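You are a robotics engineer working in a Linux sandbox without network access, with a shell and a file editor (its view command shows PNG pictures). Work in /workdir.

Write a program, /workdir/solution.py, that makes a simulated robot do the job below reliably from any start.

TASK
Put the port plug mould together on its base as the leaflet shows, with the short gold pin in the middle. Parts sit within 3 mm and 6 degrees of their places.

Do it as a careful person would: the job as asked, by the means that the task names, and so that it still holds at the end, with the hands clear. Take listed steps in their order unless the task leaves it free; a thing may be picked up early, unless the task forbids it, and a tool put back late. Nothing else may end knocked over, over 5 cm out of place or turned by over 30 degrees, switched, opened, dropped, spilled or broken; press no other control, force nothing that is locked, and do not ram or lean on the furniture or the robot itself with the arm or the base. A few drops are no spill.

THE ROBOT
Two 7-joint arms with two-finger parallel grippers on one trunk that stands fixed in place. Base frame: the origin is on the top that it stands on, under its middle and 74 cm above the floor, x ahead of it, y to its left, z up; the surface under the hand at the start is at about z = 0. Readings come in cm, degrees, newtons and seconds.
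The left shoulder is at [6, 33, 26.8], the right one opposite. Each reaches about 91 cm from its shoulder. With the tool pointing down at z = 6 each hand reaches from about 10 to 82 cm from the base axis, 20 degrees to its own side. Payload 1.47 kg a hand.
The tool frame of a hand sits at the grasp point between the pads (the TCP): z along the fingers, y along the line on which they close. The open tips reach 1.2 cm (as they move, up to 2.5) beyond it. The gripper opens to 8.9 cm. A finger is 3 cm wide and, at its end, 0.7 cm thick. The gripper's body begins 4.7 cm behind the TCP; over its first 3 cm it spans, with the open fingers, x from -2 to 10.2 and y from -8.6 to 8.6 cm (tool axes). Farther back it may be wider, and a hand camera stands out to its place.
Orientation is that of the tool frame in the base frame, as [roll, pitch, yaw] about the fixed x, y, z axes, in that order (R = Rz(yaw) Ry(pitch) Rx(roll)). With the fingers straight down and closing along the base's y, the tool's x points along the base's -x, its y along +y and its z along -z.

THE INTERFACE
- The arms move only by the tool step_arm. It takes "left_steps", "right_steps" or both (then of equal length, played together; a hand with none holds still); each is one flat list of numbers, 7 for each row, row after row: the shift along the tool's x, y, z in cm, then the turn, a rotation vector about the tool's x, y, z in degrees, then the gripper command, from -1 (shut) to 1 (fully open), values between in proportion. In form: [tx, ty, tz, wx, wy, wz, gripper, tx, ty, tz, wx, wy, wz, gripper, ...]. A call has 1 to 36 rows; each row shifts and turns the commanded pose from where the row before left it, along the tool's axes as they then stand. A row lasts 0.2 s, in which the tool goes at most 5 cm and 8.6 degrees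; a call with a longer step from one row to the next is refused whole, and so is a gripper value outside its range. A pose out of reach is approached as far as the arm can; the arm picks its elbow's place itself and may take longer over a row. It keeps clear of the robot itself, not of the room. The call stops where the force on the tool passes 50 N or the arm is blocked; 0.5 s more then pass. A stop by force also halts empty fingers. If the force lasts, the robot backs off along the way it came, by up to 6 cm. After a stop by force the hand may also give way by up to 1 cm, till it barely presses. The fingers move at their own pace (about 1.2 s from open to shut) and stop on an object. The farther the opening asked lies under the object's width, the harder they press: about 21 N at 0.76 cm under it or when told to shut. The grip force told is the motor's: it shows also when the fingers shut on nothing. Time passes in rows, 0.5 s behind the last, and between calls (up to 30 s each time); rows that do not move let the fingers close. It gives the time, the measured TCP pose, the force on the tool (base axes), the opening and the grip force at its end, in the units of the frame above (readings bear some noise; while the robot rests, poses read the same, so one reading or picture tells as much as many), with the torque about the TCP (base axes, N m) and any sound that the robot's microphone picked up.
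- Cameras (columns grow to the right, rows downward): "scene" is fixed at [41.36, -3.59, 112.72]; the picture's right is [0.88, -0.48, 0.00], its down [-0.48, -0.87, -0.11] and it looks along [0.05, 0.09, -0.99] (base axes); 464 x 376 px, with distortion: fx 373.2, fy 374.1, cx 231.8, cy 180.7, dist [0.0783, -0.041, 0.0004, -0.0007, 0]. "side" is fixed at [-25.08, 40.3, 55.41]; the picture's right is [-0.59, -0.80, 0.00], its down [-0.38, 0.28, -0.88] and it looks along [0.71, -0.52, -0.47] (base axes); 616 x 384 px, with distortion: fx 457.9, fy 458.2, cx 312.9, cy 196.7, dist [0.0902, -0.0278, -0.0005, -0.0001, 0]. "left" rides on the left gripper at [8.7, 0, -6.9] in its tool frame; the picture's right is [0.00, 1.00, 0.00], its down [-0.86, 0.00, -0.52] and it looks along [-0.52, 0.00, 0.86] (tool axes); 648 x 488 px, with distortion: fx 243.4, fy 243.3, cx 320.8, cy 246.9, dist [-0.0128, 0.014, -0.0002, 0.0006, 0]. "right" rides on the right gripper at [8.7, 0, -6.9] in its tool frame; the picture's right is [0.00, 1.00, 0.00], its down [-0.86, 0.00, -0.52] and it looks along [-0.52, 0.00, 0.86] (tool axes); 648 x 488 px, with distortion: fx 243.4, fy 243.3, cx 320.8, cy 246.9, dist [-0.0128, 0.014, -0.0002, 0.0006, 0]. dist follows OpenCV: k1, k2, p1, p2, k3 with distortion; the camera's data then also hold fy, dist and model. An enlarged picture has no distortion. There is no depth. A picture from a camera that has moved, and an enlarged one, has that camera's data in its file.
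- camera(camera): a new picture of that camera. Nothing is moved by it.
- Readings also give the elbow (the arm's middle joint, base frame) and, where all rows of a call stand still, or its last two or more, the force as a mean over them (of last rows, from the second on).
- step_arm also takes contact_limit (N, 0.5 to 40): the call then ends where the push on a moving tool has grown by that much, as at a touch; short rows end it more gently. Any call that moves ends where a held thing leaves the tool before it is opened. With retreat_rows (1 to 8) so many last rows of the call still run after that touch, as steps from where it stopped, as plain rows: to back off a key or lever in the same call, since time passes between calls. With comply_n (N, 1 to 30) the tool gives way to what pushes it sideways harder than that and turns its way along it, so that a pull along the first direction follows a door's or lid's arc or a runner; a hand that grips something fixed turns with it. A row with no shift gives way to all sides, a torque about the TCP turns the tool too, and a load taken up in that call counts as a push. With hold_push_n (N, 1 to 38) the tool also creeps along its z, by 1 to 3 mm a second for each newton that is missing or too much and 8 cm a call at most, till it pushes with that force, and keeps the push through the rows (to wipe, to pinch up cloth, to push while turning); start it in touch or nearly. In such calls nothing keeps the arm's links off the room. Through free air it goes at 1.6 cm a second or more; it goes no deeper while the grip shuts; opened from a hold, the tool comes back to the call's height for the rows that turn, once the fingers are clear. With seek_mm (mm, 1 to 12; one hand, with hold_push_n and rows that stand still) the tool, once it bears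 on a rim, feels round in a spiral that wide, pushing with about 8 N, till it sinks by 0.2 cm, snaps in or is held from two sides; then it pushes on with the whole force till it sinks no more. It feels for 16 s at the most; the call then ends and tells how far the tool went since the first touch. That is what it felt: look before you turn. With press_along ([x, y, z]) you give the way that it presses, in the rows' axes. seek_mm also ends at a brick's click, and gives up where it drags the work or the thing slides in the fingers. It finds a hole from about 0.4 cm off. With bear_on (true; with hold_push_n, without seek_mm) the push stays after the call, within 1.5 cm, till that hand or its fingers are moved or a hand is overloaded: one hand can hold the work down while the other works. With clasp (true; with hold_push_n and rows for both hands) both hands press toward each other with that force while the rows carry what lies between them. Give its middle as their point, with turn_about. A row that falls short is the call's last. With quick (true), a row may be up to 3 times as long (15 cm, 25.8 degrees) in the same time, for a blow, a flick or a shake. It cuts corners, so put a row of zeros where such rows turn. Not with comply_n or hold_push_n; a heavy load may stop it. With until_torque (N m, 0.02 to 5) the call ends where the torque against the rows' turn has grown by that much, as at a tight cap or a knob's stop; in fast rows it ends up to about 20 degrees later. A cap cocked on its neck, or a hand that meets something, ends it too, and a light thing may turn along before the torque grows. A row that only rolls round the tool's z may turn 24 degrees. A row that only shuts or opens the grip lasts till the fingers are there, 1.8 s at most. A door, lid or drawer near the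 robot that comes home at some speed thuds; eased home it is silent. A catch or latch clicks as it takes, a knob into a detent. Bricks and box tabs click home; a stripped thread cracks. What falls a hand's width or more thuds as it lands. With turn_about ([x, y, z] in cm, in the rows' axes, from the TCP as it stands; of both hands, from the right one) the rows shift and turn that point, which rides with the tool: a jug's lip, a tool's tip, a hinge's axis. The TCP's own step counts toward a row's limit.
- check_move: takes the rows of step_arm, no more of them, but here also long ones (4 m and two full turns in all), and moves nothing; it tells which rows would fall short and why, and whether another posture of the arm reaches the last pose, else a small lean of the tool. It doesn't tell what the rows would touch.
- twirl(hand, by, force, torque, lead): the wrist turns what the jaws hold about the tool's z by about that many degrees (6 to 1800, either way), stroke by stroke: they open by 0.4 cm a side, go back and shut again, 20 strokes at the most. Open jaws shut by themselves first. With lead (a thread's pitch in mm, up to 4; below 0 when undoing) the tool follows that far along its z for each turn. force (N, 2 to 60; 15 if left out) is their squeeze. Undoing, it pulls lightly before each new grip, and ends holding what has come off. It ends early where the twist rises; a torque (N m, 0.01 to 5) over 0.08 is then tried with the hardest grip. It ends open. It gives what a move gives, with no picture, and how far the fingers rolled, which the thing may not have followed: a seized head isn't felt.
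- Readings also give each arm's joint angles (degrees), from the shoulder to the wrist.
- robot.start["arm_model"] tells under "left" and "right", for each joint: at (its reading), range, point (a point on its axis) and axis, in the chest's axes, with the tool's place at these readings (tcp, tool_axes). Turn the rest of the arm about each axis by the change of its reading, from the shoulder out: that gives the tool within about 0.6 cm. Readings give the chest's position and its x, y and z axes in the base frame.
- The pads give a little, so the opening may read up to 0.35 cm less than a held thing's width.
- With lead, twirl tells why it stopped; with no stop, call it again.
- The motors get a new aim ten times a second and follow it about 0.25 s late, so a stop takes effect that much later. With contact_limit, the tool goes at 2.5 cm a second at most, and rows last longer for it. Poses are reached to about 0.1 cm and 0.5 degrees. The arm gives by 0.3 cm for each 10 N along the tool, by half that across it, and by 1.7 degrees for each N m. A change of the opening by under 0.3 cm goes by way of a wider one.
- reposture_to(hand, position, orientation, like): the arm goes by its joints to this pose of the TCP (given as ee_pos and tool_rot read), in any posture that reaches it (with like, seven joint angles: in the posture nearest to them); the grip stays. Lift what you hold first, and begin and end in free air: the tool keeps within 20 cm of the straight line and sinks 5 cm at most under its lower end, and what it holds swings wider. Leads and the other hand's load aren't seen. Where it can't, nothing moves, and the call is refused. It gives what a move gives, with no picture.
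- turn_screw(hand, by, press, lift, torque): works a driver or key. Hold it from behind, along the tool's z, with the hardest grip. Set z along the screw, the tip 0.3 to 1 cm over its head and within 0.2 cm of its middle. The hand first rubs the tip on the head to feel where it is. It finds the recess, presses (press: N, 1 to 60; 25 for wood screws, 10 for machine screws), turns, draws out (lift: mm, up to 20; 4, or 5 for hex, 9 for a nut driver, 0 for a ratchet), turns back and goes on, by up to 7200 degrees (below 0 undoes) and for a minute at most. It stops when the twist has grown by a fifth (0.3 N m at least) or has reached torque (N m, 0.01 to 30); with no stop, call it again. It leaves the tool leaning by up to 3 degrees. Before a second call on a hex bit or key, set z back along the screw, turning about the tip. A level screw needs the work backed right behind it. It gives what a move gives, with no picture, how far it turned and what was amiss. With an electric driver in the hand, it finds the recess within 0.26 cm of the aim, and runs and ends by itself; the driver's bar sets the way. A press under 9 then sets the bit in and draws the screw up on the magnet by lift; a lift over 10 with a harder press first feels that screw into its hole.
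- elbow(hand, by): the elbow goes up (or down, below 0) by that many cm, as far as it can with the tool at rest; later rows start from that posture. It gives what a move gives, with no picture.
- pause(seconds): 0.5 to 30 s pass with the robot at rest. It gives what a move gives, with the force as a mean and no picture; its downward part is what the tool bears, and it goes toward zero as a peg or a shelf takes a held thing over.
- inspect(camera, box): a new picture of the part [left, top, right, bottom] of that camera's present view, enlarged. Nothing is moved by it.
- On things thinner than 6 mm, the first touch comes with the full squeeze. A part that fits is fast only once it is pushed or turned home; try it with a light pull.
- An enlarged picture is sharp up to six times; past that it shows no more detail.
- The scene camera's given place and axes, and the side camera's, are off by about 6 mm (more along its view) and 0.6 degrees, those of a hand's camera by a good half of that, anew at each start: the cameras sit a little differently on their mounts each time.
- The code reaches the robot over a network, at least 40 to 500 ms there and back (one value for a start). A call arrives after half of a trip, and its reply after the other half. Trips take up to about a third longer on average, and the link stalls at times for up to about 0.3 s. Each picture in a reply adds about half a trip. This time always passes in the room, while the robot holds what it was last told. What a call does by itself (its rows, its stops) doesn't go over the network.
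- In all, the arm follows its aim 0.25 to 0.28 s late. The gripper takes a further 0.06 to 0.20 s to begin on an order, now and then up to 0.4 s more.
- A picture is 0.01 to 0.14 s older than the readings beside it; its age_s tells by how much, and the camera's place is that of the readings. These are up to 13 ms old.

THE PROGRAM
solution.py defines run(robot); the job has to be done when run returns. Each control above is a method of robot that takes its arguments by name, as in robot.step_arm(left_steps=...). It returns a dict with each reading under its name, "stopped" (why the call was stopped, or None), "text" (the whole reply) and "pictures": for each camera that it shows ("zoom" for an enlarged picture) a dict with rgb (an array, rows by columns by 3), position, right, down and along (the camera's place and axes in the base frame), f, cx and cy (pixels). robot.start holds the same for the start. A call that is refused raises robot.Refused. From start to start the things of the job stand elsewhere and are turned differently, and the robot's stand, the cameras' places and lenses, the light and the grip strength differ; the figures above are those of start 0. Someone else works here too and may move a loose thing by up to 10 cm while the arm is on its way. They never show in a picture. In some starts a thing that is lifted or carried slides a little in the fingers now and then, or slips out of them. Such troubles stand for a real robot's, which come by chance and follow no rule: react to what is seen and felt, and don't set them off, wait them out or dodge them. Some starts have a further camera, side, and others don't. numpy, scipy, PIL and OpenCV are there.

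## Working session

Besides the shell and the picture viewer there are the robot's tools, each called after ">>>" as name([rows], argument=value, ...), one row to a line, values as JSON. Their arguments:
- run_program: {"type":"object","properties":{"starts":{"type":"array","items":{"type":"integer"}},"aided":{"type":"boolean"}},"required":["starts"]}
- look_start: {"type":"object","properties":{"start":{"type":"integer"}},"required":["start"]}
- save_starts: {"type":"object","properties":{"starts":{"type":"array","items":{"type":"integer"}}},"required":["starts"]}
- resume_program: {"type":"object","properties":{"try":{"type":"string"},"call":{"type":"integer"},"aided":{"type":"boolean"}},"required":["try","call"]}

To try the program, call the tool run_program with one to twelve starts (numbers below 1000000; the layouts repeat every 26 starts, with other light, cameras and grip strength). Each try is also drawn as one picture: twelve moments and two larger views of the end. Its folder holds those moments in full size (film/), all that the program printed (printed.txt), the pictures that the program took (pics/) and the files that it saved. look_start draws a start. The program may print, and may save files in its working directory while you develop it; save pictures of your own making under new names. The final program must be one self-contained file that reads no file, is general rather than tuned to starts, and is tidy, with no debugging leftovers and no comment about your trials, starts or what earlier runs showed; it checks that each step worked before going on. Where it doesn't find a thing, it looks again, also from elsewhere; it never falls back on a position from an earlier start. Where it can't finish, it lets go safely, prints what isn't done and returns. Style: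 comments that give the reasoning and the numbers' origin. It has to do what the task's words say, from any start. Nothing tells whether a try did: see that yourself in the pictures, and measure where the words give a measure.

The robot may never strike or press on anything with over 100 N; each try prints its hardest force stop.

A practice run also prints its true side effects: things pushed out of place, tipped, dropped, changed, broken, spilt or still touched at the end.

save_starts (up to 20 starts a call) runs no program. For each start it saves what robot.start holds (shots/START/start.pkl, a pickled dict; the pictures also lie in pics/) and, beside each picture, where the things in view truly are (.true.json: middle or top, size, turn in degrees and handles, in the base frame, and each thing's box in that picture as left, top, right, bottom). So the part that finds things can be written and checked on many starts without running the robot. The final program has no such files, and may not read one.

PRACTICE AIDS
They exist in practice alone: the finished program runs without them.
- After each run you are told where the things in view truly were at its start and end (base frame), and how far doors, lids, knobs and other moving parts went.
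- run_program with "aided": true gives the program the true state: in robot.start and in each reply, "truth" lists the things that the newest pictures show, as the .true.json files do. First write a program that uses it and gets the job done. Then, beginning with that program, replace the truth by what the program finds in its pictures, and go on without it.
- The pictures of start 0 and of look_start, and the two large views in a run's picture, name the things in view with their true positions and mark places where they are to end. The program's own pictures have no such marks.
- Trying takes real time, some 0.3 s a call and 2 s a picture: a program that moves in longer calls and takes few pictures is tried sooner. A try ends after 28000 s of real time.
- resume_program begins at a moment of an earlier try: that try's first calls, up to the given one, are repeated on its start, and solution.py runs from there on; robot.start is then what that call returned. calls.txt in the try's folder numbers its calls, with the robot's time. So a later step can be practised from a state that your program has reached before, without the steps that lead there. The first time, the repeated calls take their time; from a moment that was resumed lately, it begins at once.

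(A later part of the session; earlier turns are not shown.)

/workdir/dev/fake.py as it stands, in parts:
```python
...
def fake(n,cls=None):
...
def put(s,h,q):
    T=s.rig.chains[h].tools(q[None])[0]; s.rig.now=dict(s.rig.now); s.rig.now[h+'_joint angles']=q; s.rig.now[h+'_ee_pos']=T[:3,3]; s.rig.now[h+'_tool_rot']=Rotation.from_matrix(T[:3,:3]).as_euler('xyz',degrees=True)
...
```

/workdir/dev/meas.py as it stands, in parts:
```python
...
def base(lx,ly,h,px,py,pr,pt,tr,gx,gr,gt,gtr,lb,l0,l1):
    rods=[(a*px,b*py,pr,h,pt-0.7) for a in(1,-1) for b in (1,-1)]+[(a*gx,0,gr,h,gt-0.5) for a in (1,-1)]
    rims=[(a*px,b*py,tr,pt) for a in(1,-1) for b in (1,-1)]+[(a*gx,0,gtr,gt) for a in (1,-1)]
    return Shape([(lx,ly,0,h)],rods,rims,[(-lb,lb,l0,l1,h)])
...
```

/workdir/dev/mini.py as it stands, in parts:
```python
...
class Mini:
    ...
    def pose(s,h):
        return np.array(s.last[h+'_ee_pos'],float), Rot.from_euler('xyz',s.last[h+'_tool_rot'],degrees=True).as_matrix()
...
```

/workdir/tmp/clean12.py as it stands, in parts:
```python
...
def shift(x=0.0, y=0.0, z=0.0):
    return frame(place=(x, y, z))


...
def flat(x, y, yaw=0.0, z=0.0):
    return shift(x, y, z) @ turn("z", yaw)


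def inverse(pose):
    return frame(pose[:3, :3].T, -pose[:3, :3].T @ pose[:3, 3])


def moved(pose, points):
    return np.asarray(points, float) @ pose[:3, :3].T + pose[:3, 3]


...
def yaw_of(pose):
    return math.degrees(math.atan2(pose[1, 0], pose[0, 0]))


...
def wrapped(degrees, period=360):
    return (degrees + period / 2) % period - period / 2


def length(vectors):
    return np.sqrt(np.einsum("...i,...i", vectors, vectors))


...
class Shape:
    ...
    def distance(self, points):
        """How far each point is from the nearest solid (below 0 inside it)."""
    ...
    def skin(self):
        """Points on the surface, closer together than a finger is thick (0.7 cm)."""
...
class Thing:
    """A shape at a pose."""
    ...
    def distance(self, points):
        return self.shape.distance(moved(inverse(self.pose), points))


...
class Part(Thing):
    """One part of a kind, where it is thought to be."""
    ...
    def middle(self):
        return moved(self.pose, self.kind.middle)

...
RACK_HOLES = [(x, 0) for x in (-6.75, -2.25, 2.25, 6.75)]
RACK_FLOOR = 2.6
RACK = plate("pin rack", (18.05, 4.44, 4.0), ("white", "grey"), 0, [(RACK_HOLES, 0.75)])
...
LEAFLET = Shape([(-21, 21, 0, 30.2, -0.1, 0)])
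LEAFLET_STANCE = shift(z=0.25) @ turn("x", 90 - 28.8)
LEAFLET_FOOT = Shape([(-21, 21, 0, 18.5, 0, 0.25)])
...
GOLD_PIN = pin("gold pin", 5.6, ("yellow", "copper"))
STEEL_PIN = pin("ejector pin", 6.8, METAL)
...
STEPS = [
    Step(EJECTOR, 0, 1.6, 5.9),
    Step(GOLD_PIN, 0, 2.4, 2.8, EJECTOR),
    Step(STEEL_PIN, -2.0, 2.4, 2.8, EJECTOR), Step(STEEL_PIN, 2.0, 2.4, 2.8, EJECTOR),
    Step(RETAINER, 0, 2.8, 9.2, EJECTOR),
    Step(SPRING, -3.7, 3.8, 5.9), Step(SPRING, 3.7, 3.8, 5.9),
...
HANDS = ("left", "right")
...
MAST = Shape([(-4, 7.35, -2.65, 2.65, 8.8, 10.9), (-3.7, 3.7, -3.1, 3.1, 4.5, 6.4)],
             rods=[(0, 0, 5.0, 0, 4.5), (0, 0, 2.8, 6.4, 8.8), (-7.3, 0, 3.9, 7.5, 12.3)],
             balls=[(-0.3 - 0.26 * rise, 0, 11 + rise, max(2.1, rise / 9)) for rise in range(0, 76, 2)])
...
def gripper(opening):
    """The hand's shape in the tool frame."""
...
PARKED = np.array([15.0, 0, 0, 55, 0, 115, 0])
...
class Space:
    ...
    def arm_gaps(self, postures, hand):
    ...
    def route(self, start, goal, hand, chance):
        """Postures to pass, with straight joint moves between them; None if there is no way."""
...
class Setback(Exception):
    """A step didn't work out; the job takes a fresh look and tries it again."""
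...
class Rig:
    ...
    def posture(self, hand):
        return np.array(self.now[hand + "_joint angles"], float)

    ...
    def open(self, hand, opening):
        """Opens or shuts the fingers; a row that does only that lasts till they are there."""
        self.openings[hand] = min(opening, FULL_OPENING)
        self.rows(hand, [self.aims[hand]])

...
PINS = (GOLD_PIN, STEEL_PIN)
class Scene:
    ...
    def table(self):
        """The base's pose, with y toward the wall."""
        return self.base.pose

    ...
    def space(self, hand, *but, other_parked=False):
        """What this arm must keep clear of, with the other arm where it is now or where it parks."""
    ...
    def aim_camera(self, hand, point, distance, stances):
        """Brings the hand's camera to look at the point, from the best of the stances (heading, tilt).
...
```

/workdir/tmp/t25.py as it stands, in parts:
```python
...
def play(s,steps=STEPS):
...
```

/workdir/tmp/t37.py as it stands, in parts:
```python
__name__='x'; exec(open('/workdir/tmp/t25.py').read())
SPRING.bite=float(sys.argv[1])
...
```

```bash
cd /workdir; cmp solution.py tmp/clean12.py && echo same; ps aux | grep python | head; cat tmp/o55a.txt tmp/o55b.txt | awk '{print}' | cut -c1-170 | head -130
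```

```text
same
agent    10351  0.0  0.0   4320  2628 ?        S    00:18   0:00 grep python
0 L22 k8 spacer block r1 (-5.8,-7.9) z0.0  <put  l t60 w5.6 r0 t30 1s> <seat  l t0 w5.6 0s>
1 L12 k7 spacer block r1 (14.3,-8.2) z0.0  <put  r t60 w5.6 r0 t30 1s> <seat  r t0 w5.6 0s>
2 L21 k3 ejector pin r1 (13.2,7.7) z4.0  <put  r t60 w0.8 r0 t33 0s> <seat  r t0 w0.8 0s>
3 L21 k1 gold pin r0 (6.1,-6.2) z0.0  <seat  r t0 w0.8 0s>
4 L18 k14 sprue bush r0 (7.9,-9.7) z0.0  <seat  r t0 w2.6 0s>
5 L17 k11 core insert r1 (-0.8,6.9) z0.0  <put  r t31 w2.0 r1 t31 1s> <put  r t60 w1.7 r0 t39 0s> <seat  r t0 w1.7 0s>
6 L11 k7 spacer block r2 (25.3,-7.5) z0.0  <put  r t30 w2.6 r0 t60 0s> <seat  r t0 w5.6 0s>
7 L24 k8 spacer block r0 (23.1,4.4) z4.0  <put  r t0 w5.6 r0 t0 0s> <seat  r t0 w5.6 0s>
8 L18 k5 spring r1 (17.4,4.1) z0.0  <put  r t30 w1.5 r0 t60 0s> <seat  l t0 w1.5 0s>
9 L10 k11 core insert r2 (14.0,-5.0) z0.0  <put  r t60 w2.0 r1 t21 1s> <put  r t60 w1.7 r0 t39 0s> <seat  r t0 w1.7 0s>
10 L20 k14 sprue bush r1 (16.3,-12.0) z0.0  <put  r t30 w2.6 r0 t49 1s> <seat  r t0 w2.6 0s>
11 L3 k2 ejector pin r1 (16.2,8.7) z0.0  <put  r t60 w0.8 r0 t33 0s> <seat  r t0 w0.8 0s>
12 L15 k3 ejector pin r1 (13.7,0.4) z0.0  <drag  l t18 w0.1 4s> <put  l t30 w0.8 r0 t63 0s> <seat  l t0 w0.8 0s>
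13 L23 k11 core insert r2 (-3.8,-0.3) z8.0  <put  r t60 w2.0 r1 t21 1s> <put  r t60 w1.7 r0 t39 0s> <seat  r t0 w1.7 0s>
14 L3 k11 core insert r1 (4.0,6.3) z0.0  <put  r t15 w2.0 r1 t15 0s> <put  r t60 w1.7 r0 t39 0s> <seat  r t0 w1.7 0s>
15 L24 k8 spacer block r1 (9.9,-8.2) z0.0  <put  r t0 w5.6 r1 t0 1s> <put  r t30 w5.6 r0 t60 1s> <seat  r t0 w5.6 0s>
16 L14 k7 spacer block r1 (19.3,0.8) z0.0  <put  r t60 w5.6 r0 t30 1s> <seat  r t0 w5.6 0s>
17 L19 k11 core insert r1 (16.1,-8.2) z0.0  <put  r t60 w1.7 r0 t39 1s> <seat  r t0 w1.7 0s>
18 L23 k5 spring r1 (-3.2,8.6) z0.0  <put  l t60 w1.5 r0 t30 0s> <seat  l t0 w1.5 0s>
19 L15 k6 spring r1 (16.1,-3.8) z0.0  <put  r t60 w1.5 r0 t30 0s> <seat  r t0 w1.5 0s>
20 L23 k3 ejector pin r1 (18.5,14.3) z4.0  <put  r t60 w0.8 r0 t33 0s> <seat  r t0 w0.8 0s>
21 L7 k10 core insert r2 (-4.2,6.6) z0.0  <put  r t60 w2.0 r1 t21 1s> <put  r t60 w1.7 r0 t39 0s> <seat  r t0 w1.7 0s>
22 L20 k5 spring r1 (24.4,-6.5) z0.0  <put  r t30 w1.5 r0 t60 0s> <seat  l t0 w1.5 0s>
23 L0 k8 spacer block r2 (0.0,10.9) z0.0  <put  r t60 w2.6 r0 t30 0s> <seat  r t0 w5.6 0s>
24 L9 k5 spring r1 (17.9,-0.1) z0.0  <put  r t30 w1.5 r0 t60 0s> <seat  r t0 w1.5 0s>
25 L13 k2 ejector pin r1 (23.2,12.7) z0.0  <put  r t30 w0.8 r0 t63 0s> <seat  r t0 w0.8 0s>
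26 L22 k6 spring r1 (14.9,4.6) z0.0  <put  r t0 w2.2 r1 t0 1s> <put  r t60 w1.5 r0 t30 0s> <seat  r t0 w1.5 0s>
27 L0 k8 spacer block r0 (-4.9,11.1) z0.0  <seat  r t0 w5.6 0s>
28 L17 k11 core insert r2 (-1.6,1.8) z8.0  <put  r t60 w2.0 r1 t21 0s> <put  r t60 w1.7 r0 t39 0s> <seat  r t0 w1.7 0s>
29 L24 k1 gold pin r1 (11.9,-3.3) z0.0  <put  r t0 w0.8 r1 t0 1s> <put  l t60 w0.8 r0 t34 0s> <seat  l t0 w0.8 0s>
30 L2 k3 ejector pin r0 (11.3,2.2) z0.0  <seat  r t0 w0.8 0s>
31 L14 k14 sprue bush r2 (22.6,-10.4) z0.0  <put  r t60 w1.2 r1 t41 1s> <put  r t30 w2.6 r0 t49 0s> <seat  r t0 w2.6 0s>
32 L22 k2 ejector pin r1 (14.1,12.6) z4.0  <put  r t60 w0.8 r0 t33 0s> <seat  r t0 w0.8 0s>
33 L22 k6 spring r1 (-2.5,-7.4) z0.0  <put  l t60 w1.5 r0 t30 0s> <seat  l t0 w1.5 0s>
34 L1 k1 gold pin r1 (21.0,8.8) z0.0  <put  r t0 w0.8 r1 t0 1s> <put  r t60 w0.8 r0 t34 0s> <seat  r t0 w0.8 0s>
35 L2 k5 spring r1 (11.4,-1.0) z4.6  <put  r t0 w1.5 r1 t0 2s> <put  l t60 w1.5 r0 t30 0s> <seat  l t0 w1.5 0s>
36 L9 k2 ejector pin r1 (6.9,6.5) z0.0  <put  r t45 w0.8 r1 t45 1s> <put  r t60 w0.8 r0 t33 0s> <seat  r t0 w0.8 0s>
37 L4 k10 core insert r2 (3.7,-6.2) z0.0  <put  r t60 w2.0 r1 t21 1s> <put  r t60 w1.7 r0 t39 0s> <seat  r t0 w1.7 0s>
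38 L6 k6 spring r0 (17.2,-0.9) z0.0  <seat  r t22 w1.5 1s>
39 L25 k7 spacer block r1 (2.8,-10.2) z0.0  <put  l t60 w5.6 r0 t30 0s> <seat  l t0 w5.6 0s>
40 L14 k10 core insert r2 (6.3,1.7) z8.0  <put  r t60 w2.0 r1 t21 0s> <put  r t60 w1.7 r0 t39 0s> <seat  r t0 w1.7 0s>
41 L17 k14 sprue bush r1 (7.0,7.3) z0.0  <put  r t0 w1.2 r1 t0 1s> <put  r t60 w2.6 r0 t19 0s> <seat  r t0 w2.6 0s>
42 L2 k10 core insert r2 (10.0,6.1) z0.0  <put  r t30 w2.0 r1 t51 1s> <put  r t60 w1.7 r0 t39 0s> <seat  r t0 w1.7 0s>
43 L13 k8 spacer block r2 (13.7,6.8) z0.0  <put  l t50 w2.6 r0 t40 0s> <seat  l t0 w5.6 0s>
44 L17 k2 ejector pin r1 (16.8,6.9) z0.0  <put  r t0 w0.8 r1 t0 0s> <put  r t60 w0.8 r0 t33 0s> <seat  r t0 w0.8 0s>
45 L24 k7 spacer block r1 (20.5,15.6) z0.0  <put  r t30 w5.6 r0 t60 0s> <seat  r t0 w5.6 0s>
46 L13 k14 sprue bush r0 (17.5,11.3) z0.0  <seat  l t0 w2.6 0s>
47 L2 k10 core insert r0 (-7.6,-7.7) z0.0  <seat  r t0 w1.7 0s>
48 L3 k5 spring r1 (14.7,-0.3) z0.0  <put  r t60 w1.5 r0 t30 0s> <seat  r t0 w1.5 0s>
49 L1 k5 spring r1 (6.8,-6.1) z0.0  <put  r t58 w2.2 r1 t58 1s> <put  l t60 w1.5 r0 t30 1s> <seat  l t0 w1.5 0s>
50 L20 k10 core insert r0 (-0.1,2.8) z3.8  NONE 18s
51 L9 k14 sprue bush r2 (22.1,-5.7) z0.0  <put  r t60 w1.2 r1 t41 1s> <put  r t60 w2.6 r0 t19 1s> <seat  r t0 w2.6 0s>
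52 L25 k8 spacer block r0 (38.4,4.4) z0.0  <seat  l t0 w5.6 0s>
53 L19 k1 gold pin r1 (11.8,7.2) z0.0  <put  r t30 w0.8 r0 t64 1s> <seat  r t0 w0.8 0s>
54 L8 k3 ejector pin r1 (12.2,7.5) z0.0  <put  r t60 w0.8 r0 t33 0s> <seat  r t0 w0.8 0s>
55 L25 k11 core insert r2 (-3.3,-7.6) z0.0  <put  r t60 w2.0 r1 t21 0s> <put  r t60 w1.7 r0 t39 0s> <seat  r t0 w1.7 0s>
56 L9 k10 core insert r1 (23.4,-14.4) z0.0  <put  r t0 w2.0 r1 t0 0s> <put  r t60 w1.7 r0 t39 0s> <seat  r t0 w1.7 0s>
57 L1 k8 spacer block r2 (17.6,1.2) z0.0  <put  r t60 w2.6 r0 t30 0s> <seat  r t0 w5.6 0s>
58 L13 k5 spring r0 (4.8,-9.7) z0.0  <seat  r t0 w1.5 0s>
59 L20 k7 spacer block r1 (-0.1,13.6) z0.0  <put  l t60 w5.6 r0 t30 0s> <seat  l t0 w5.6 0s>
60 L4 k5 spring r0 (9.2,-15.0) z0.0  <seat  r t0 w1.5 0s>
61 L10 k5 spring r0 (-0.4,-10.0) z0.0  <seat  r t0 w1.5 0s>
62 L11 k8 spacer block r2 (1.1,-12.8) z0.0  <put  l t60 w2.6 r0 t30 0s> <seat  l t0 w5.6 0s>
63 L11 k7 spacer block r1 (28.8,-10.3) z0.0  <put  r t0 w5.6 r1 t0 1s> <put  r t30 w5.6 r0 t60 0s> <seat  r t0 w5.6 0s>
64 L13 k14 sprue bush r0 (11.3,2.3) z0.0  <seat  r t0 w2.6 0s>
65 L4 k1 gold pin r1 (11.8,5.3) z0.0  <put  r t0 w0.8 r1 t0 0s> <put  r t60 w0.8 r0 t34 0s> <seat  r t0 w0.8 0s>
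66 L24 k14 sprue bush r1 (15.7,-0.1) z0.0  <put  r t30 w2.6 r0 t49 1s> <seat  r t0 w2.6 0s>
67 L20 k6 spring r1 (10.6,-14.4) z0.0  <put  r t0 w1.5 r1 t0 1s> <put  r t30 w1.5 r0 t60 0s> <seat  l t0 w1.5 0s>
68 L12 k6 spring r1 (13.1,-3.7) z0.0  <put  r t60 w1.5 r0 t30 0s> <seat  r t0 w1.5 0s>
69 L1 k7 spacer block r2 (17.0,3.6) z0.0  <put  r t60 w2.6 r0 t30 0s> <seat  r t0 w5.6 0s>
70 L16 k5 spring r1 (9.8,12.7) z0.0  <put  r t0 w2.2 r1 t0 1s> <put  r t60 w1.5 r0 t30 0s> <seat  r t0 w1.5 0s>
71 L24 k3 ejector pin r1 (12.7,-1.2) z0.0  <put  r t30 w0.8 r0 t63 0s> <seat  r t0 w0.8 0s>
72 L24 k11 core insert r2 (9.2,19.3) z0.0  <put  r t60 w2.0 r1 t21 1s> <put  r t60 w1.7 r0 t39 0s> <seat  r t0 w1.7 0s>
73 L21 k6 spring r1 (30.9,7.4) z0.0  <put  l t30 w1.5 r0 t60 0s> <seat  l t0 w1.5 0s>
74 L5 k11 core insert r2 (-1.9,6.0) z0.0  <put  l t30 w2.0 r1 t51 2s> <put  l t60 w1.7 r0 t39 0s> <seat  l t0 w1.7 0s>
75 L17 k3 ejector pin r0 (17.7,6.8) z0.0  <seat  l t0 w0.8 0s>
76 L14 k11 core insert r1 (5.5,-6.2) z0.0  <put  r t0 w2.0 r1 t0 0s> <put  r t60 w1.7 r0 t39 0s> <seat  r t0 w1.7 0s>
77 L1 k10 core insert r2 (2.9,-8.8) z0.0  <put  r t60 w2.0 r1 t21 1s> <put  r t60 w1.7 r0 t39 0s> <seat  r t0 w1.7 0s>
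78 L19 k6 spring r0 (2.5,2.2) z3.8  <put  r t0 w1.5 r0 t0 1s> <seat  r t0 w1.5 0s>
79 L2 k14 sprue bush r2 (20.2,-7.0) z0.0  <put  r t60 w1.2 r1 t41 1s> <put  r t30 w2.6 r0 t49 0s> <seat  r t0 w2.6 0s>
80 L23 k10 core insert r1 (29.2,15.5) z0.0  <put  l t0 w2.0 r1 t0 0s> <put  l t60 w1.7 r0 t39 0s> <seat  l t0 w1.7 0s>
81 L1 k6 spring r1 (1.8,-7.5) z0.0  <put  l t60 w1.5 r0 t30 0s> <seat  l t0 w1.5 0s>
82 L18 k14 sprue bush r1 (2.0,9.5) z0.0  <put  r t0 w1.2 r1 t0 0s> <put  r t30 w2.6 r0 t49 0s> <seat  r t0 w2.6 0s>
83 L19 k5 spring r1 (17.9,4.1) z0.0  <put  r t30 w1.5 r0 t60 0s> <seat  r t0 w1.5 0s>
84 L17 k10 core insert r1 (-4.0,8.0) z0.0  <put  l t0 w2.0 r1 t0 1s> <put  l t60 w1.7 r0 t39 0s> <seat  l t0 w1.7 0s>
85 L18 k1 gold pin r0 (11.9,2.7) z0.0  <seat  r t0 w0.8 0s>
86 L24 k8 spacer block r2 (16.5,2.6) z4.0  <put  l t60 w2.6 r0 t30 1s> <seat  r t0 w5.6 0s>
87 L16 k7 spacer block r2 (40.8,6.9) z0.0  <put  l t60 w2.6 r0 t30 0s> <seat  l t0 w5.6 0s>
88 L13 k3 ejector pin r1 (2.9,-7.0) z0.0  <put  r t0 w1.4 r1 t0 1s> <put  r t60 w0.8 r0 t33 0s> <seat  r t0 w0.8 0s>
89 L22 k7 spacer block r2 (6.5,8.0) z0.0  <put  l t30 w2.6 r0 t60 0s> <seat  l t0 w5.6 0s>
90 L17 k5 spring r1 (36.7,24.5) z0.0  NONE 385s
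91 L19 k3 ejector pin r1 (15.6,3.9) z0.0  <put  l t3 w6.8 r1 t3 1s> <put  l t60 w0.8 r0 t33 0s> <seat  l t0 w0.8 0s>
92 L11 k8 spacer block r2 (6.3,-9.3) z0.0  <put  r t30 w2.6 r0 t60 1s> <seat  r t0 w5.6 0s>
93 L24 k14 sprue bush r0 (21.9,0.6) z0.0  <put  r t32 w2.6 r0 t32 3s> <seat  r t0 w2.6 0s>
94 L1 k3 ejector pin r1 (17.5,6.1) z0.0  <put  l t0 w0.8 r1 t0 1s> <put  r t60 w0.8 r0 t33 0s> <seat  r t0 w0.8 0s>
95 L11 k7 spacer block r2 (17.4,1.7) z1.1  <put  r t0 w2.6 r2 t0 1s> <put  r t60 w2.6 r0 t30 0s> <seat  r t0 w5.6 0s>
96 L21 k10 core insert r1 (-3.2,-7.5) z0.0  <put  l t0 w2.0 r1 t0 0s> <put  l t60 w1.7 r0 t39 0s> <seat  l t0 w1.7 0s>
97 L3 k8 spacer block r2 (12.6,2.6) z0.0  <put  r t30 w2.6 r0 t60 1s> <seat  r t0 w5.6 0s>
98 L8 k14 sprue bush r1 (2.2,2.8) z3.8  <put  r t15 w2.6 r1 t15 1s> <put  r t60 w2.6 r0 t19 1s> <seat  r t0 w2.6 0s>
99 L24 k7 spacer block r2 (11.1,10.7) z0.0  <put  r t30 w2.6 r0 t60 0s> <seat  r t0 w5.6 0s>
100 L19 k11 core insert r2 (4.1,-7.2) z0.0  <put  r t60 w2.0 r1 t21 0s> <put  r t60 w1.7 r0 t39 0s> <seat  r t0 w1.7 0s>
101 L8 k14 sprue bush r1 (12.1,8.1) z0.0  <put  r t22 w2.6 r0 t57 0s> <seat  r t0 w2.6 0s>
102 L11 k2 ejector pin r1 (-1.0,6.9) z1.8  <put  r t60 w0.8 r0 t33 0s> <seat  r t0 w0.8 0s>
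103 L14 k5 spring r0 (14.5,-9.8) z0.0  <seat  r t0 w1.5 0s>
104 L18 k11 core insert r1 (4.1,-2.2) z8.0  <put  l t0 w2.0 r1 t0 1s> <put  l t60 w1.7 r0 t39 0s> <seat  l t0 w1.7 0s>
105 L7 k8 spacer block r1 (5.4,6.4) z4.6  <put  l t30 w5.6 r0 t60 0s> <seat  l t0 w5.6 0s>
106 L14 k14 sprue bush r1 (23.0,-7.4) z0.0  <put  r t60 w2.6 r0 t19 0s> <seat  r t0 w2.6 0s>
107 L2 k8 spacer block r1 (7.9,8.4) z0.0  <put  r t0 w5.6 r1 t0 1s> <put  l t60 w5.6 r0 t30 0s> <seat  l t0 w5.6 0s>
108 L0 k11 core insert r1 (-2.8,-10.0) z0.0  <put  r t0 w2.0 r1 t0 1s> <put  r t60 w1.7 r0 t39 1s> <seat  r t0 w1.7 0s>
109 L14 k7 spacer block r2 (30.6,-8.5) z0.0  <put  r t30 w2.6 r0 t60 1s> <seat  r t0 w5.6 0s>
110 L15 k14 sprue bush r1 (33.4,10.3) z0.0  <put  r t0 w1.2 r1 t0 1s> <put  r t60 w2.6 r0 t19 0s> <seat  r t0 w2.6 0s>
111 L12 k2 ejector pin r1 (11.9,9.6) z0.0  <put  r t30 w0.8 r0 t63 1s> <seat  r t15 w0.8 0s>
112 L5 k2 ejector pin r1 (11.7,6.3) z0.0  <put  r t0 w0.8 r1 t0 1s> <put  r t60 w0.8 r0 t33 0s> <seat  r t0 w0.8 0s>
113 L7 k1 gold pin r1 (11.6,7.1) z0.0  <put  r t0 w0.8 r1 t0 1s> <put  r t60 w0.8 r0 t34 0s> <seat  r t0 w0.8 0s>
114 L4 k10 core insert r1 (-2.4,-7.2) z0.0  <put  l t9 w2.0 r1 t9 0s> <put  l t60 w1.7 r0 t39 1s> <seat  l t0 w1.7 0s>
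115 L16 k10 core insert r2 (-0.1,0.3) z8.0  <put  l t30 w2.0 r1 t51 2s> <put  l t60 w1.7 r0 t39 0s> <seat  l t0 w1.7 0s>
116 L6 k2 ejector pin r1 (4.0,1.5) z2.8  NONE 2s
117 L3 k11 core insert r1 (1.8,-14.4) z0.0  <put  r t0 w2.0 r1 t0 0s> <put  r t60 w1.7 r0 t39 0s> <seat  r t0 w1.7 0s>
118 L10 k14 sprue bush r1 (-0.4,8.0) z0.0  <put  r t30 w2.6 r0 t49 0s> <seat  r t0 w2.6 0s>
119 L11 k14 sprue bush r1 (17.7,23.2) z0.0  <put  r t22 w2.6 r0 t57 0s> <seat  r t0 w2.6 0s>
```

```bash
cd /workdir; export OMP_NUM_THREADS=1; for f in t60 t61 t53; do echo "--- $f"; cat tmp/$f.py | cut -c1-260; done; sed -n 20,40p tmp/t25.py | cut -c1-260; cat > tmp/t70.py <<'EOF'
exec(open('/workdir/dev/fake.py').read())
for n in range(26):
    s=fake(n); T=inverse(s.table); lf=T@s.room[1].pose
    sh=np.array([c.shoulder[:2] for c in s.rig.chains.values()])
    L=np.array([moved(T,p.middle)[:2] for p in s.loose]); far=max(length(sh-p.middle[:2]).min() for p in s.loose)
    rack=[p for p in s.loose if p.kind is RACK][0]
    print(n,'base',s.table[:2,3].round(1),round(yaw_of(s.table)),'robot in table',T[:2,3].round(1),round(yaw_of(T)),'leaflet',lf[:2,3].round(0),round(yaw_of(lf)),'parts x',L[:,0].min().round(),L[:,0].max().round(),'y',L[:,1].min().round(),L[:,1].max().round(),'far',round(far),'rack',moved(T,rack.middle)[:2].round(),'side' in s.rig.first)
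EOF
python3 tmp/t70.py
```

```text
--- t60
exec(open('/workdir/dev/fake.py').read())
def log(*a): pass
def state(run,n):
    path=glob.glob(f'/workdir/runs/{run}*')[0]; L=int(path.split('start')[1])%26; s=fake(L); st=_load(f'{path}/state{n:04d}.pkl')
    P=lambda t:Part(t.kind,t.pose,t.foot)
    s.base=P(st['base']); s.room=st['room']; s.loose=[P(t) for t in st['loose']]; s.placed=[P(t) for t in st['placed']]; s.hand=st['hand']
    return s
def play(s):
    txt=''; step=STEPS[len(s.placed)]
    for i in range(8):
        t1=time.process_time()
        try: m=s.choose(step)
        except Setback: return txt+f' NONE {time.process_time()-t1:.0f}s'
        part,up=m.part,m.up; h=up.hand; what='drag' if m.way is not None else 'put' if m.down else 'seat'
        txt+=f' <{what} {"" if part.kind is step.kind else part.kind.name} {h[0]} t{tilt_of(up)} w{up.hold.width:.1f}'+(f' r{Part(part.kind,m.down.pose).rest} t{tilt_of(m.down)}' if m.down else '')+f' {time.process_time()-t1:.0f}s>'
        s.hand=h
        if what=='seat': return txt
        s.forget(part)
        if m.way is not None: s.loose.append(Part(part.kind,flat(*(part.middle+m.way)[:2],yaw_of(part.pose))@part.kind.rests[part.rest]))
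        else: s.loose.append(Part(part.kind,Part(part.kind,m.down.pose).resting()))
    return txt+' LOOP'
def top(s,c,r=14,name=None):
    im=np.full((600,600,3),255,np.uint8); k=300/r
    for t in sorted(s.things()+s.room,key=lambda t:moved(t.pose,t.shape.corners())[:,2].max()):
        P=moved(t.pose,t.shape.skin()); L=moved(inverse(s.table),P)-moved(inverse(s.table),c)*(1,1,0)
        for p in L[np.argsort(L[:,2])]:
            col=cv2.applyColorMap(np.uint8([[min(p[2]*30,255) if p[2]>0 else 0]]),cv2.COLORMAP_JET)[0,0][::-1]
            cv2.circle(im,(int(300+p[0]*k),int(300-p[1]*k)),3,col.tolist(),-1)
    return im
if __name__=='__main__':
    ims=[]
    for a in sys.argv[1:]:
        run,n=a.split(':'); s=state(run,int(n)); f=[p for p in s.loose if p.fallen]
        for p in f: print(a,p.kind.name,'rest',p.rest,'slant',round(p.slant),'foot',round(p.foot,2),moved(inverse(s.table),p.middle))
        if f: ims.append(top(s,f[0].middle))
        print(a,play(s),flush=True)
    if ims: sheet(ims,min(3,len(ims)),scale=0.75)
--- t61
src=open('/workdir/tmp/t60.py').read().split("if __name__")[0]; exec(src)
def case(n):
    if n==0:
        s=state('025_start1053',476); k=STEEL_PIN; pose=flat(47.57,0.59,27.8,3.18)@turn('y',90); foot=2.48
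    else:
        s=state('025_start1056',176); k=GOLD_PIN; pose=flat(31.11,3.19,23.9)@k.rests[1]; foot=0.0
    p=Part(k,k.squared(pose),foot); s.loose.append(p); return s,p
if __name__=='__main__':
    ims=[]
    for n in (0,1):
        s,p=case(n); print(p.middle,p.pose[:3,3],p.rest,p.slant,[q.kind.name for q in s.placed], moved(inverse(s.table),p.middle), s.table[:3,3], yaw_of(s.table))
        ims.append(top(s,p.middle))
    sheet(ims,2,scale=0.9)
--- t53
exec(open('/workdir/dev/lib.py').read())
for k,d in drops():
    if sys.argv[1:] and k not in sys.argv[1:]: continue
    t0=time.process_time(); kind=d['kind']; T=d['truth']; rng=np.random.default_rng(0)
    p,m=best_guess(kind,d['views'],d['things'],d['point'],11,rng)
    e=min(length(p.middle-t['centre']) for t in d['all']+[T] if t['name']==T['name'])
    s=f"{k} {kind.name:14s} n{len(d['views'])} tilt{T['tilt']:4d} t{time.process_time()-t0:.1f} m{m:.2f} e{e:.2f} ({length(p.middle-T['centre']):.1f}) l{lean_of(p.pose):.0f} rest{p.rest} sl{p.slant:.0f} foot{p.foot:.2f}"
    # false alarms: the part is known, and other kinds are looked for
    others=[o for o in (STEEL_PIN,SPACER,BUSH,RING,EJECTOR,CORE,SPRING,INSERT,GOLD_PIN)]
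    o=others[int(k[3:])%9]; q,m=best_guess(o,d['views'],d['things']+[p],d['point'],11,rng)
    e=min([length(q.middle-t['centre']) for t in d['all'] if NAMES.get(t['name']) is o],default=99)
    print(s,f'   | {o.name} m{m:.2f} e{e:.1f}',flush=True)
            put(s,h,up.posture)
            if what=='drag': part.pose=shift(*m.way)@part.pose
            else:
                s.forget(part); down=m.down or s.seat_visit(h,step,up.hold)
                r2=s.space(h).route(up.posture,down.posture,up.hold.laden(gripper(up.hold.width)),s.chance); put(s,h,down.posture)
                if m.down: s.loose.append(Part(part.kind,down.pose))
            if r1 is None or r2 is None: txt+=f' NOROUTE {step.kind.name} {r1 is None} {r2 is None}'
            elif len(r1)+len(r2)>5 or time.time()-t1>3: txt+=f' route {step.kind.name} {len(r1)} {len(r2)} {time.time()-t1:.0f}s'
            if what=='seat': break
        s.placed.append(Part(step.kind,s.table@shift(step.x,0,step.foot),step.foot))
    return txt
if __name__=='__main__':
  for n in map(int,sys.argv[1:]):
    t=time.time(); print(n,play(fake(n)),round(time.time()-t),flush=True)
0 base [49.   0.6] -180 robot in table [49.   0.4] 180 leaflet [-4. 23.] 0 parts x -36.0 35.0 y -23.0 29.0 far 83 rack [24. 13.] True
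1 base [40.6 -0.5] 0 robot in table [-40.6   0.5] 0 leaflet [-4. 24.] -3 parts x -38.0 34.0 y -15.0 28.0 far 73 rack [28. 13.] True
2 base [50.4 -0.4] 0 robot in table [-50.4   0.7] 0 leaflet [-3. 23.] -3 parts x -40.0 33.0 y -15.0 16.0 far 81 rack [22. 15.] True
3 base [49.   0.6] -180 robot in table [49.   0.4] 180 leaflet [ 6. 25.] -9 parts x -40.0 45.0 y -15.0 18.0 far 86 rack [26. 16.] True
4 base [41.1 -0.6] 0 robot in table [-41.1   0.9] 0 leaflet [-1. 23.] 3 parts x -41.0 45.0 y -21.0 27.0 far 84 rack [17. 13.] True
5 base [49.   0.3] -179 robot in table [49.  -0.3] 179 leaflet [-6. 24.] -3 parts x -20.0 45.0 y -25.0 19.0 far 69 rack [17. 12.] True
6 base [49.7  0.5] 180 robot in table [49.7  0.7] -180 leaflet [-4. 24.] 3 parts x -37.0 40.0 y -16.0 26.0 far 85 rack [22.  2.] True
7 base [50.6 -0.5] 0 robot in table [-50.6   0.5] 0 leaflet [ 6. 23.] -6 parts x -38.0 34.0 y -25.0 17.0 far 85 rack [25.  9.] True
8 base [40.5  0.1] 0 robot in table [-40.5  -0.5] 0 leaflet [ 6. 23.] 0 parts x -36.0 43.0 y -24.0 18.0 far 81 rack [25.  0.] True
9 base [39.4  0.9] -180 robot in table [39.4  0.7] 180 leaflet [-11.  24.] -3 parts x -40.0 36.0 y -28.0 21.0 far 80 rack [20. 13.] True
10 base [49.3  0.8] -180 robot in table [49.3  0.7] 180 leaflet [ 9. 25.] 3 parts x -33.0 30.0 y -21.0 23.0 far 80 rack [24. 12.] True
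11 base [39.5  0.6] -180 robot in table [39.5  0.5] 180 leaflet [ 0. 28.] 0 parts x -42.0 31.0 y -19.0 20.0 far 82 rack [21. 14.] True
12 base [49.4  0.7] -180 robot in table [49.4  0.6] 180 leaflet [-8. 24.] 0 parts x -39.0 44.0 y -24.0 35.0 far 83 rack [24.  9.] True
13 base [49.1  0.8] 180 robot in table [49.1  0.9] -180 leaflet [-9. 24.] -6 parts x -39.0 39.0 y -27.0 18.0 far 86 rack [30.  5.] True
14 base [40.5 -0.9] 0 robot in table [-40.5   1. ] 0 leaflet [ 0. 26.] 0 parts x -35.0 42.0 y -19.0 16.0 far 81 rack [24. 15.] True
15 base [49.2  0.7] 180 robot in table [49.2  1. ] -180 leaflet [-8. 25.] -3 parts x -40.0 40.0 y -20.0 26.0 far 86 rack [22.  4.] True
16 base [34.6 14.6] -135 robot in table [ 34.8 -14.2] 135 leaflet [ 8. 26.] 0 parts x -43.0 46.0 y -12.0 18.0 far 65 rack [15.  8.] True
17 base [40.   0.4] -180 robot in table [40.   0.4] 180 leaflet [ 4. 24.] 3 parts x -43.0 45.0 y -27.0 25.0 far 81 rack [25. 12.] True
18 base [34.9 14.1] -135 robot in table [ 34.7 -14.6] 135 leaflet [-3. 24.] 0 parts x -38.0 42.0 y -16.0 24.0 far 68 rack [22.  7.] True
19 base [49.9  0.7] -180 robot in table [49.9  0.6] 180 leaflet [-5. 26.] 0 parts x -35.0 37.0 y -20.0 27.0 far 83 rack [28. 14.] True
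20 base [35.1 14.3] -135 robot in table [ 35.  -14.5] 135 leaflet [ 6. 22.] -6 parts x -42.0 41.0 y -20.0 19.0 far 66 rack [18. 14.] True
21 base [50.8 -0.5] 0 robot in table [-50.8   0.4] 0 leaflet [-3. 27.] -3 parts x -41.0 35.0 y -24.0 19.0 far 84 rack [16.  8.] True
22 base [49.3  0.7] 180 robot in table [49.3  0.9] -180 leaflet [ 3. 27.] 6 parts x -37.0 32.0 y -22.0 21.0 far 86 rack [23. 11.] True
23 base [39.8  0.8] 180 robot in table [39.8  0.9] -180 leaflet [-5. 27.] -9 parts x -46.0 38.0 y -23.0 18.0 far 84 rack [17. 14.] True
24 base [34.8 14.2] -135 robot in table [ 34.6 -14.6] 135 leaflet [-2. 27.] 0 parts x -42.0 36.0 y -25.0 21.0 far 65 rack [24.  5.] True
25 base [49.3  0.8] -180 robot in table [49.3  0.5] 180 leaflet [ 8. 26.] -6 parts x -35.0 38.0 y -20.0 20.0 far 80 rack [22.  3.] True
```

```bash
cd /workdir; export OMP_NUM_THREADS=1; cat > tmp/t71.py <<'EOF'
exec(open('/workdir/dev/fake.py').read())
pool={}; G=[]
for n in range(26):
    s=fake(n); T=inverse(s.table); sh=np.array([c.shoulder[:2] for c in s.rig.chains.values()])
    P=[p for p in s.loose if p.kind not in PINS]
    for p in P:
        sk=moved(p.pose,p.shape.skin())
        G.append((min(q.distance(sk).min() for q in P if q is not p),s.base.distance(sk).min(),min(t.distance(sk).min() for t in s.room[:2]),s.room[2].distance(sk).min(),length(sk[:,None,:2]-sh).min(),length(sh-p.middle[:2]).min()))
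        pool.setdefault(p.kind.name,[]).append((*moved(T,p.middle)[:2],yaw_of(T@p.pose)))
    pool.setdefault('leaf',[]).append(T@s.room[1].pose)
G=np.array(G); print('parts base leaflet mast foot far'); print(np.quantile(G,[0,.01,.03,.1,.5,.9,.97,1],axis=0).round(1))
for k,v in pool.items():
    if k!='leaf': v=np.array(v); print(k,'x',np.quantile(v[:,0],[0,.25,.5,.75,1]).round(),'y',np.quantile(v[:,1],[0,.5,1]).round(),'yaw',np.quantile(wrapped(v[:,2],180),[0,.25,.75,1]).round())
pickle.dump(pool,open('/workdir/tmp/pool.pkl','wb'))
EOF
python3 tmp/t71.py
```

```text
parts base leaflet mast foot far
[[ 1.7  0.2  2.5  1.4  7.9 11. ]
 [ 1.8  0.9  3.4  2.2  9.6 13.1]
 [ 2.2  1.5  4.1  4.2 12.9 14.8]
 [ 2.8  3.2  6.1  8.5 18.  21. ]
 [ 5.4 10.6 23.3 33.4 38.3 41. ]
 [10.3 26.5 39.3 67.4 68.8 73.2]
 [13.8 31.1 43.6 74.7 79.2 83. ]
 [18.7 36.9 53.4 78.4 83.8 86.3]]
cavity plate x [-40. -24. -18.  -9.  -0.] y [-25. -16.  13.] yaw [-88. -59.  56.  76.]
core insert x [-17.  -0.  12.  20.  40.] y [-24.  -0.  21.] yaw [-88. -62.  22.  88.]
core plate x [-33. -22. -18. -14.   5.] y [ 1. 14. 25.] yaw [-84. -25.  13.  75.]
cover plate x [-34. -22. -20.  -8.   7.] y [-27.   0.  16.] yaw [-89. -13.  18.  84.]
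ejector plate x [-43. -38. -35. -28. -12.] y [-24.  -6.  23.] yaw [-89. -49.  39.  89.]
locating ring x [-1. 11. 18. 32. 45.] y [-25.   1.  27.] yaw [-83. -42.  35.  87.]
retainer plate x [-46. -39. -36. -31. -14.] y [-23.   9.  21.] yaw [-85. -47.  32.  90.]
spring x [-4. 13. 26. 34. 45.] y [-27.  -1.  35.] yaw [-88. -46.  34.  88.]
spacer block x [-11.   3.  19.  29.  46.] y [-28.  -2.  29.] yaw [-90. -43.  30.  82.]
sprue bush x [-1.  8. 19. 23. 41.] y [-19.   7.  26.] yaw [-84. -30.  18.  69.]
pin rack x [15. 21. 23. 25. 30.] y [ 0. 12. 16.] yaw [-34. -18.   4.  34.]
```

```bash
cd /workdir; export OMP_NUM_THREADS=1; cat > tmp/t72.py <<'EOF'
# made-up layouts and stands
src=open('/workdir/tmp/t25.py').read().split("if __name__")[0]; exec(src)
pool=pickle.load(open('/workdir/tmp/pool.pkl','rb'))
STANDS={'a':(49.5,.5,180),'b':(39.5,.5,180),'c':(-50.5,.5,0),'d':(-40.5,.5,0),'e':(34.7,-14.4,135),'f':(-34.9,-14.2,45),'g':(0,-30,90),'h':(29.5,.5,180),'i':(-30.5,.5,0),'j':(55,.5,180),'k':(35,-25,135),'l':(45,-10,160)}
def made(seed,stand):
    rng=np.random.default_rng(seed); s=fake(int(rng.integers(26))); T=s.base.pose=inverse(flat(*STANDS[stand]))
    lp=T@pool['leaf'][rng.integers(26)]; s.room=[Thing(LEAFLET,lp@LEAFLET_STANCE),Thing(LEAFLET_FOOT,lp),Thing(MAST)]
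    sh=np.array([c.shoulder[:2] for c in s.rig.chains.values()]); s.loose=[]
    for kind in [RACK]+[st.kind for st in STEPS if st.kind not in PINS]:
        for i in range(3000):
            x,y,a=pool[kind.name][rng.integers(len(pool[kind.name]))]; j=2.5+i/60
            p=Part(kind,T@flat(x+rng.normal()*j,y+rng.normal()*j,a+rng.normal()*(10 if kind is RACK else 25))); sk=moved(p.pose,p.shape.skin()); l=moved(inverse(T),p.middle)
            if abs(l[0])<47 and -29<l[1]<36 and min([q.distance(sk).min() for q in s.loose]+[9])>1.7 and s.base.distance(sk).min()>0.8 and min(t.distance(sk).min() for t in s.room[:2])>2.5 and s.room[2].distance(sk).min()>1.5 and length(sk[:,None,:2]-sh).min()>8.5 and length(sh-p.middle[:2]).min()<86.5 and p.middle[0]>-3: break
        else: raise SystemExit('no room')
        s.loose.append(p)
    rack=s.loose[0]; h=RACK_HOLES[:3] if rng.random()<.5 else RACK_HOLES[1:]
    for kind,(x,y) in zip((STEEL_PIN,GOLD_PIN,STEEL_PIN),h): s.loose.append(Part(kind,rack.pose@shift(x,y,RACK_FLOOR),RACK_FLOOR))
    return s
def stations(s):
    out=[]
    def travel(hand,posture):
        other=HANDS[hand=='left']; put(s,other,PARKED)
        if s.space(hand).route(s.rig.posture(hand),posture,gripper(8.8),s.chance) is None: raise Setback('x')
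        put(s,hand,posture)
    s.travel=travel
    for hand in HANDS:
        out.append(sum(s.aim_camera(hand,moved(s.table,(0,0,4)),d,[(h+c,t) for c in (0,-20,20)]) for h,t,d in ((-110, 0, 27), (-55, -25, 36), (0, 0, 25), (0, 20, 38), (55, -25, 26), (110, 0, 34))))
    for h in HANDS: put(s,h,PARKED)
    return out,[round(float(s.space(h).arm_gaps(PARKED[None],gripper(8.8))[0]),1) for h in HANDS]
if __name__=='__main__':
  for seed in eval(sys.argv[2]):
    stand=sys.argv[1][seed%len(sys.argv[1])]; t=time.time(); s=made(seed,stand); print(seed,stand,*stations(s),play(s),round(time.time()-t),flush=True)
EOF
(timeout 540 python3 tmp/t72.py abcde "range(0,100)" > tmp/o72a.txt 2>&1 &) ; timeout 540 python3 tmp/t72.py fghijkl "range(100,200)" > tmp/o72b.txt 2>&1; sleep 2; sed 's/\[[-0-9, ]\{16,\}\] //g' tmp/o72a.txt tmp/o72b.txt | cut -c1-420
```

```text
0 a [6, 6] [15.3, 3.8]  <drag ejector plate(86,11) l t45 c3 2s> 7
1 b [6, 6] [15.3, 3.8]  <put ejector plate(80,8) l t45 c2 0s> <seat spacer block(10,21) l t45 c17 1s> 7
2 c [5, 6] [3.8, 8.0]  <put retainer plate(13,2) l t30 c1 1s> 9
3 d [6, 6] [3.8, 15.3]  <drag ejector plate(3,-11) l t0 c5 6s> 13
4 e [6, 5] [15.3, 10.3]  <seat spring(-3,8) l t32 c7 4s> 16
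5 a [6, 6] [15.3, 3.8]  <put ejector plate(86,5) l t45 c2 0s> 9
6 b [6, 6] [15.3, 3.8]  <put retainer plate(81,6) l t30 c2 1s> <seat spring(2,-8) l t15 c7 2s> <seat spring(10,-0) r t22 c3 1s> <put sprue bush(-0,-19) r t30 c7 8s> 25
7 c [5, 6] [3.8, 8.1]  <seat ejector pin(81,9) l t30 c1 0s> <put spring(85,-3) r t45 c3 1s> <seat spacer block(87,-14) r t30 c2 0s> <seat core insert(87,11) l t45 c3 0s> 8
8 d [6, 6] [3.8, 15.3]  <drag ejector plate(6,-14) l t25 c4 2s> <put retainer plate(-2,13) r t30 c5 7s> 18
9 e [6, 5] [15.3, 10.2]  <seat spring(-2,11) r t0 c5 1s> route spring 6 7 3s 10
10 a [6, 6] [15.3, 3.8]  <drag ejector plate(87,-5) r t45 c4 2s> <put ejector plate(79,7) r t60 c6 0s> <drag retainer plate(90,20) l t45 c4 2s> <put retainer plate(85,17) l t30 c3 0s> <seat cover plate(76,-8) l t30 c3 0s> 14
11 b [6, 6] [15.3, 3.8]  <put retainer plate(79,3) l t30 c1 1s> <put spacer block(4,19) l t30 c5 3s> 24
12 c [5, 6] [3.8, 8.1]  <seat ejector pin(81,3) l t30 c1 0s> <put spacer block(87,-4) r t45 c3 1s> 7
13 d [6, 6] [3.8, 15.3]  <put ejector plate(11,-16) l t30 c4 2s> <seat locating ring(83,8) l t30 c1 0s> 8
14 e [6, 5] [15.3, 10.3]  <seat core insert(12,24) l t30 c14 1s> 11
15 a [6, 6] [15.3, 3.8]  <put cavity plate(75,8) l t15 c1 3s> <drag ejector plate(85,6) l t45 c3 2s> <put ejector plate(75,4) r t45 c3 0s> <put retainer plate(87,21) l t30 c2 0s> <drag core plate(82,-24) r t25 c3 3s> <seat core plate(79,-19) r t45 c2 1s> 17
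16 b [6, 6] [15.3, 3.8]  <put ejector plate(82,-1) r t60 c6 1s> <seat locating ring(4,-21) r t30 c7 2s> 21
17 c [5, 6] [3.8, 8.1]  <put ejector plate(10,19) l t30 c6 2s> <put spacer block(78,-3) r t15 c2 3s> <put sprue bush(90,24) l t45 c3 1s> 12
18 d [6, 6] [3.8, 15.3]  <drag ejector plate(10,-20) r t25 c17 3s> <put cover plate(16,-4) r t0 c4 1s> <drag retainer plate(-2,11) r t0 c6 8s> route retainer plate 7 2 4s <seat spacer block(81,-0) l t30 c2 0s> 23
19 e [6, 5] [15.3, 10.2]  <seat spring(9,-20) l t22 c2 3s> <put spacer block(0,-13) l t30 c2 8s> 21
Traceback (most recent call last):
  File "<string>", line 10, in play
  File "/workdir/src/65_choose.py", line 213, in choose
    raise Setback(f"no way to take up the {parts[0].kind.name}")
Setback: no way to take up the sprue bush

During handling of the above exception, another exception occurred:

Traceback (most recent call last):
  File "/workdir/tmp/t72.py", line 32, in <module>
    stand=sys.argv[1][seed%len(sys.argv[1])]; t=time.time(); s=made(seed,stand); print(seed,stand,*stations(s),play(s),round(time.time()-t),flush=True)
                                                                                                               ~~~~^^^
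  File "<string>", line 11, in play
IndexError: list index out of range
100 h [6, 6] [15.3, 3.8]  <seat gold pin(-1,-17) r t30 c112 7s> <seat ejector pin(4,-17) l t30 c2 2s> <seat ejector pin(-5,-17) r t45 c10 1s> <put spring(3,8) l t37 c12 3s> 22
101 i [6, 6] [3.8, 15.3]  <put ejector plate(5,-11) l t30 c2 3s> <drag retainer plate(11,8) l t0 c7 7s> <drag core plate(12,20) l t25 c9 15s> 32
102 j [5, 5] [15.3, 3.8]  <drag retainer plate(89,-14) r t45 c5 2s> <seat cavity plate(85,18) l t45 c2 0s> <seat cover plate(79,-3) l t30 c4 0s> 10
103 k [6, 6] [15.3, 15.3]  7
104 l [6, 5] [15.3, 11.4]  <drag ejector plate(85,23) l t25 c3 2s> <put retainer plate(80,1) l t30 c4 1s> <seat spring(10,-22) l t22 c1 2s> 13
105 f [5, 6] [1.0, 15.3]  <put ejector plate(11,-19) r t30 c5 2s> 10
106 g [6, 6] [15.3, 15.3]  <put ejector plate(18,41) l t30 c5 1s> <drag cover plate(10,-2) l t0 c3 3s> 11
107 h [6, 6] [15.3, 3.8]  <seat ejector pin(-0,-13) l t15 c3 0s> route ejector pin 4 4 7s <seat spring(1,16) r t15 c6 3s> <put sprue bush(9,-14) l t15 c2 11s> <seat locating ring(-1,10) r t0 c6 0s> 35
108 i [6, 6] [3.8, 15.3]  <seat ejector plate(-0,13) r t0 c5 0s> <drag cover plate(10,-3) l t0 c2 3s> 9
109 j [5, 5] [15.3, 3.8]  <put ejector plate(89,12) l t45 c3 0s> <drag core plate(84,-13) r t25 c3 2s> 9
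110 k [6, 6] [15.3, 15.3]  9
111 l [6, 5] [15.3, 11.4]  <drag ejector plate(86,-4) r t45 c4 2s> <put ejector plate(80,-2) l t30 c3 1s> 8
112 f [5, 6] [1.0, 15.3]  <put ejector plate(14,0) l t30 c3 2s> 10
113 g [6, 6] [15.3, 15.3]  <put ejector plate(9,19) l t30 c6 2s> <seat spring(10,-22) l t22 c2 2s> <drag cover plate(10,-1) l t25 c5 4s> 17
114 h [6, 6] [15.3, 3.8]  <seat spring(2,22) r t32 c3 2s> <seat locating ring(-3,-11) l t0 c106 7s> route locating ring 3 4 6s 25
115 i [6, 6] [3.8, 15.3]  <put cavity plate(14,-19) l t30 c4 32s> <drag ejector plate(3,-13) l t0 c6 4s> <put core plate(10,16) r t30 c1 23s> <drag retainer plate(-2,19) r t45 c6 15s> 79
Traceback (most recent call last):
  File "<string>", line 10, in play
  File "/workdir/src/65_choose.py", line 213, in choose
    raise Setback(f"no way to take up the {parts[0].kind.name}")
Setback: no way to take up the retainer plate

During handling of the above exception, another exception occurred:

Traceback (most recent call last):
  File "/workdir/tmp/t72.py", line 32, in <module>
    stand=sys.argv[1][seed%len(sys.argv[1])]; t=time.time(); s=made(seed,stand); print(seed,stand,*stations(s),play(s),round(time.time()-t),flush=True)
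                                                                                                               ~~~~^^^
  File "<string>", line 11, in play
IndexError: list index out of range
```

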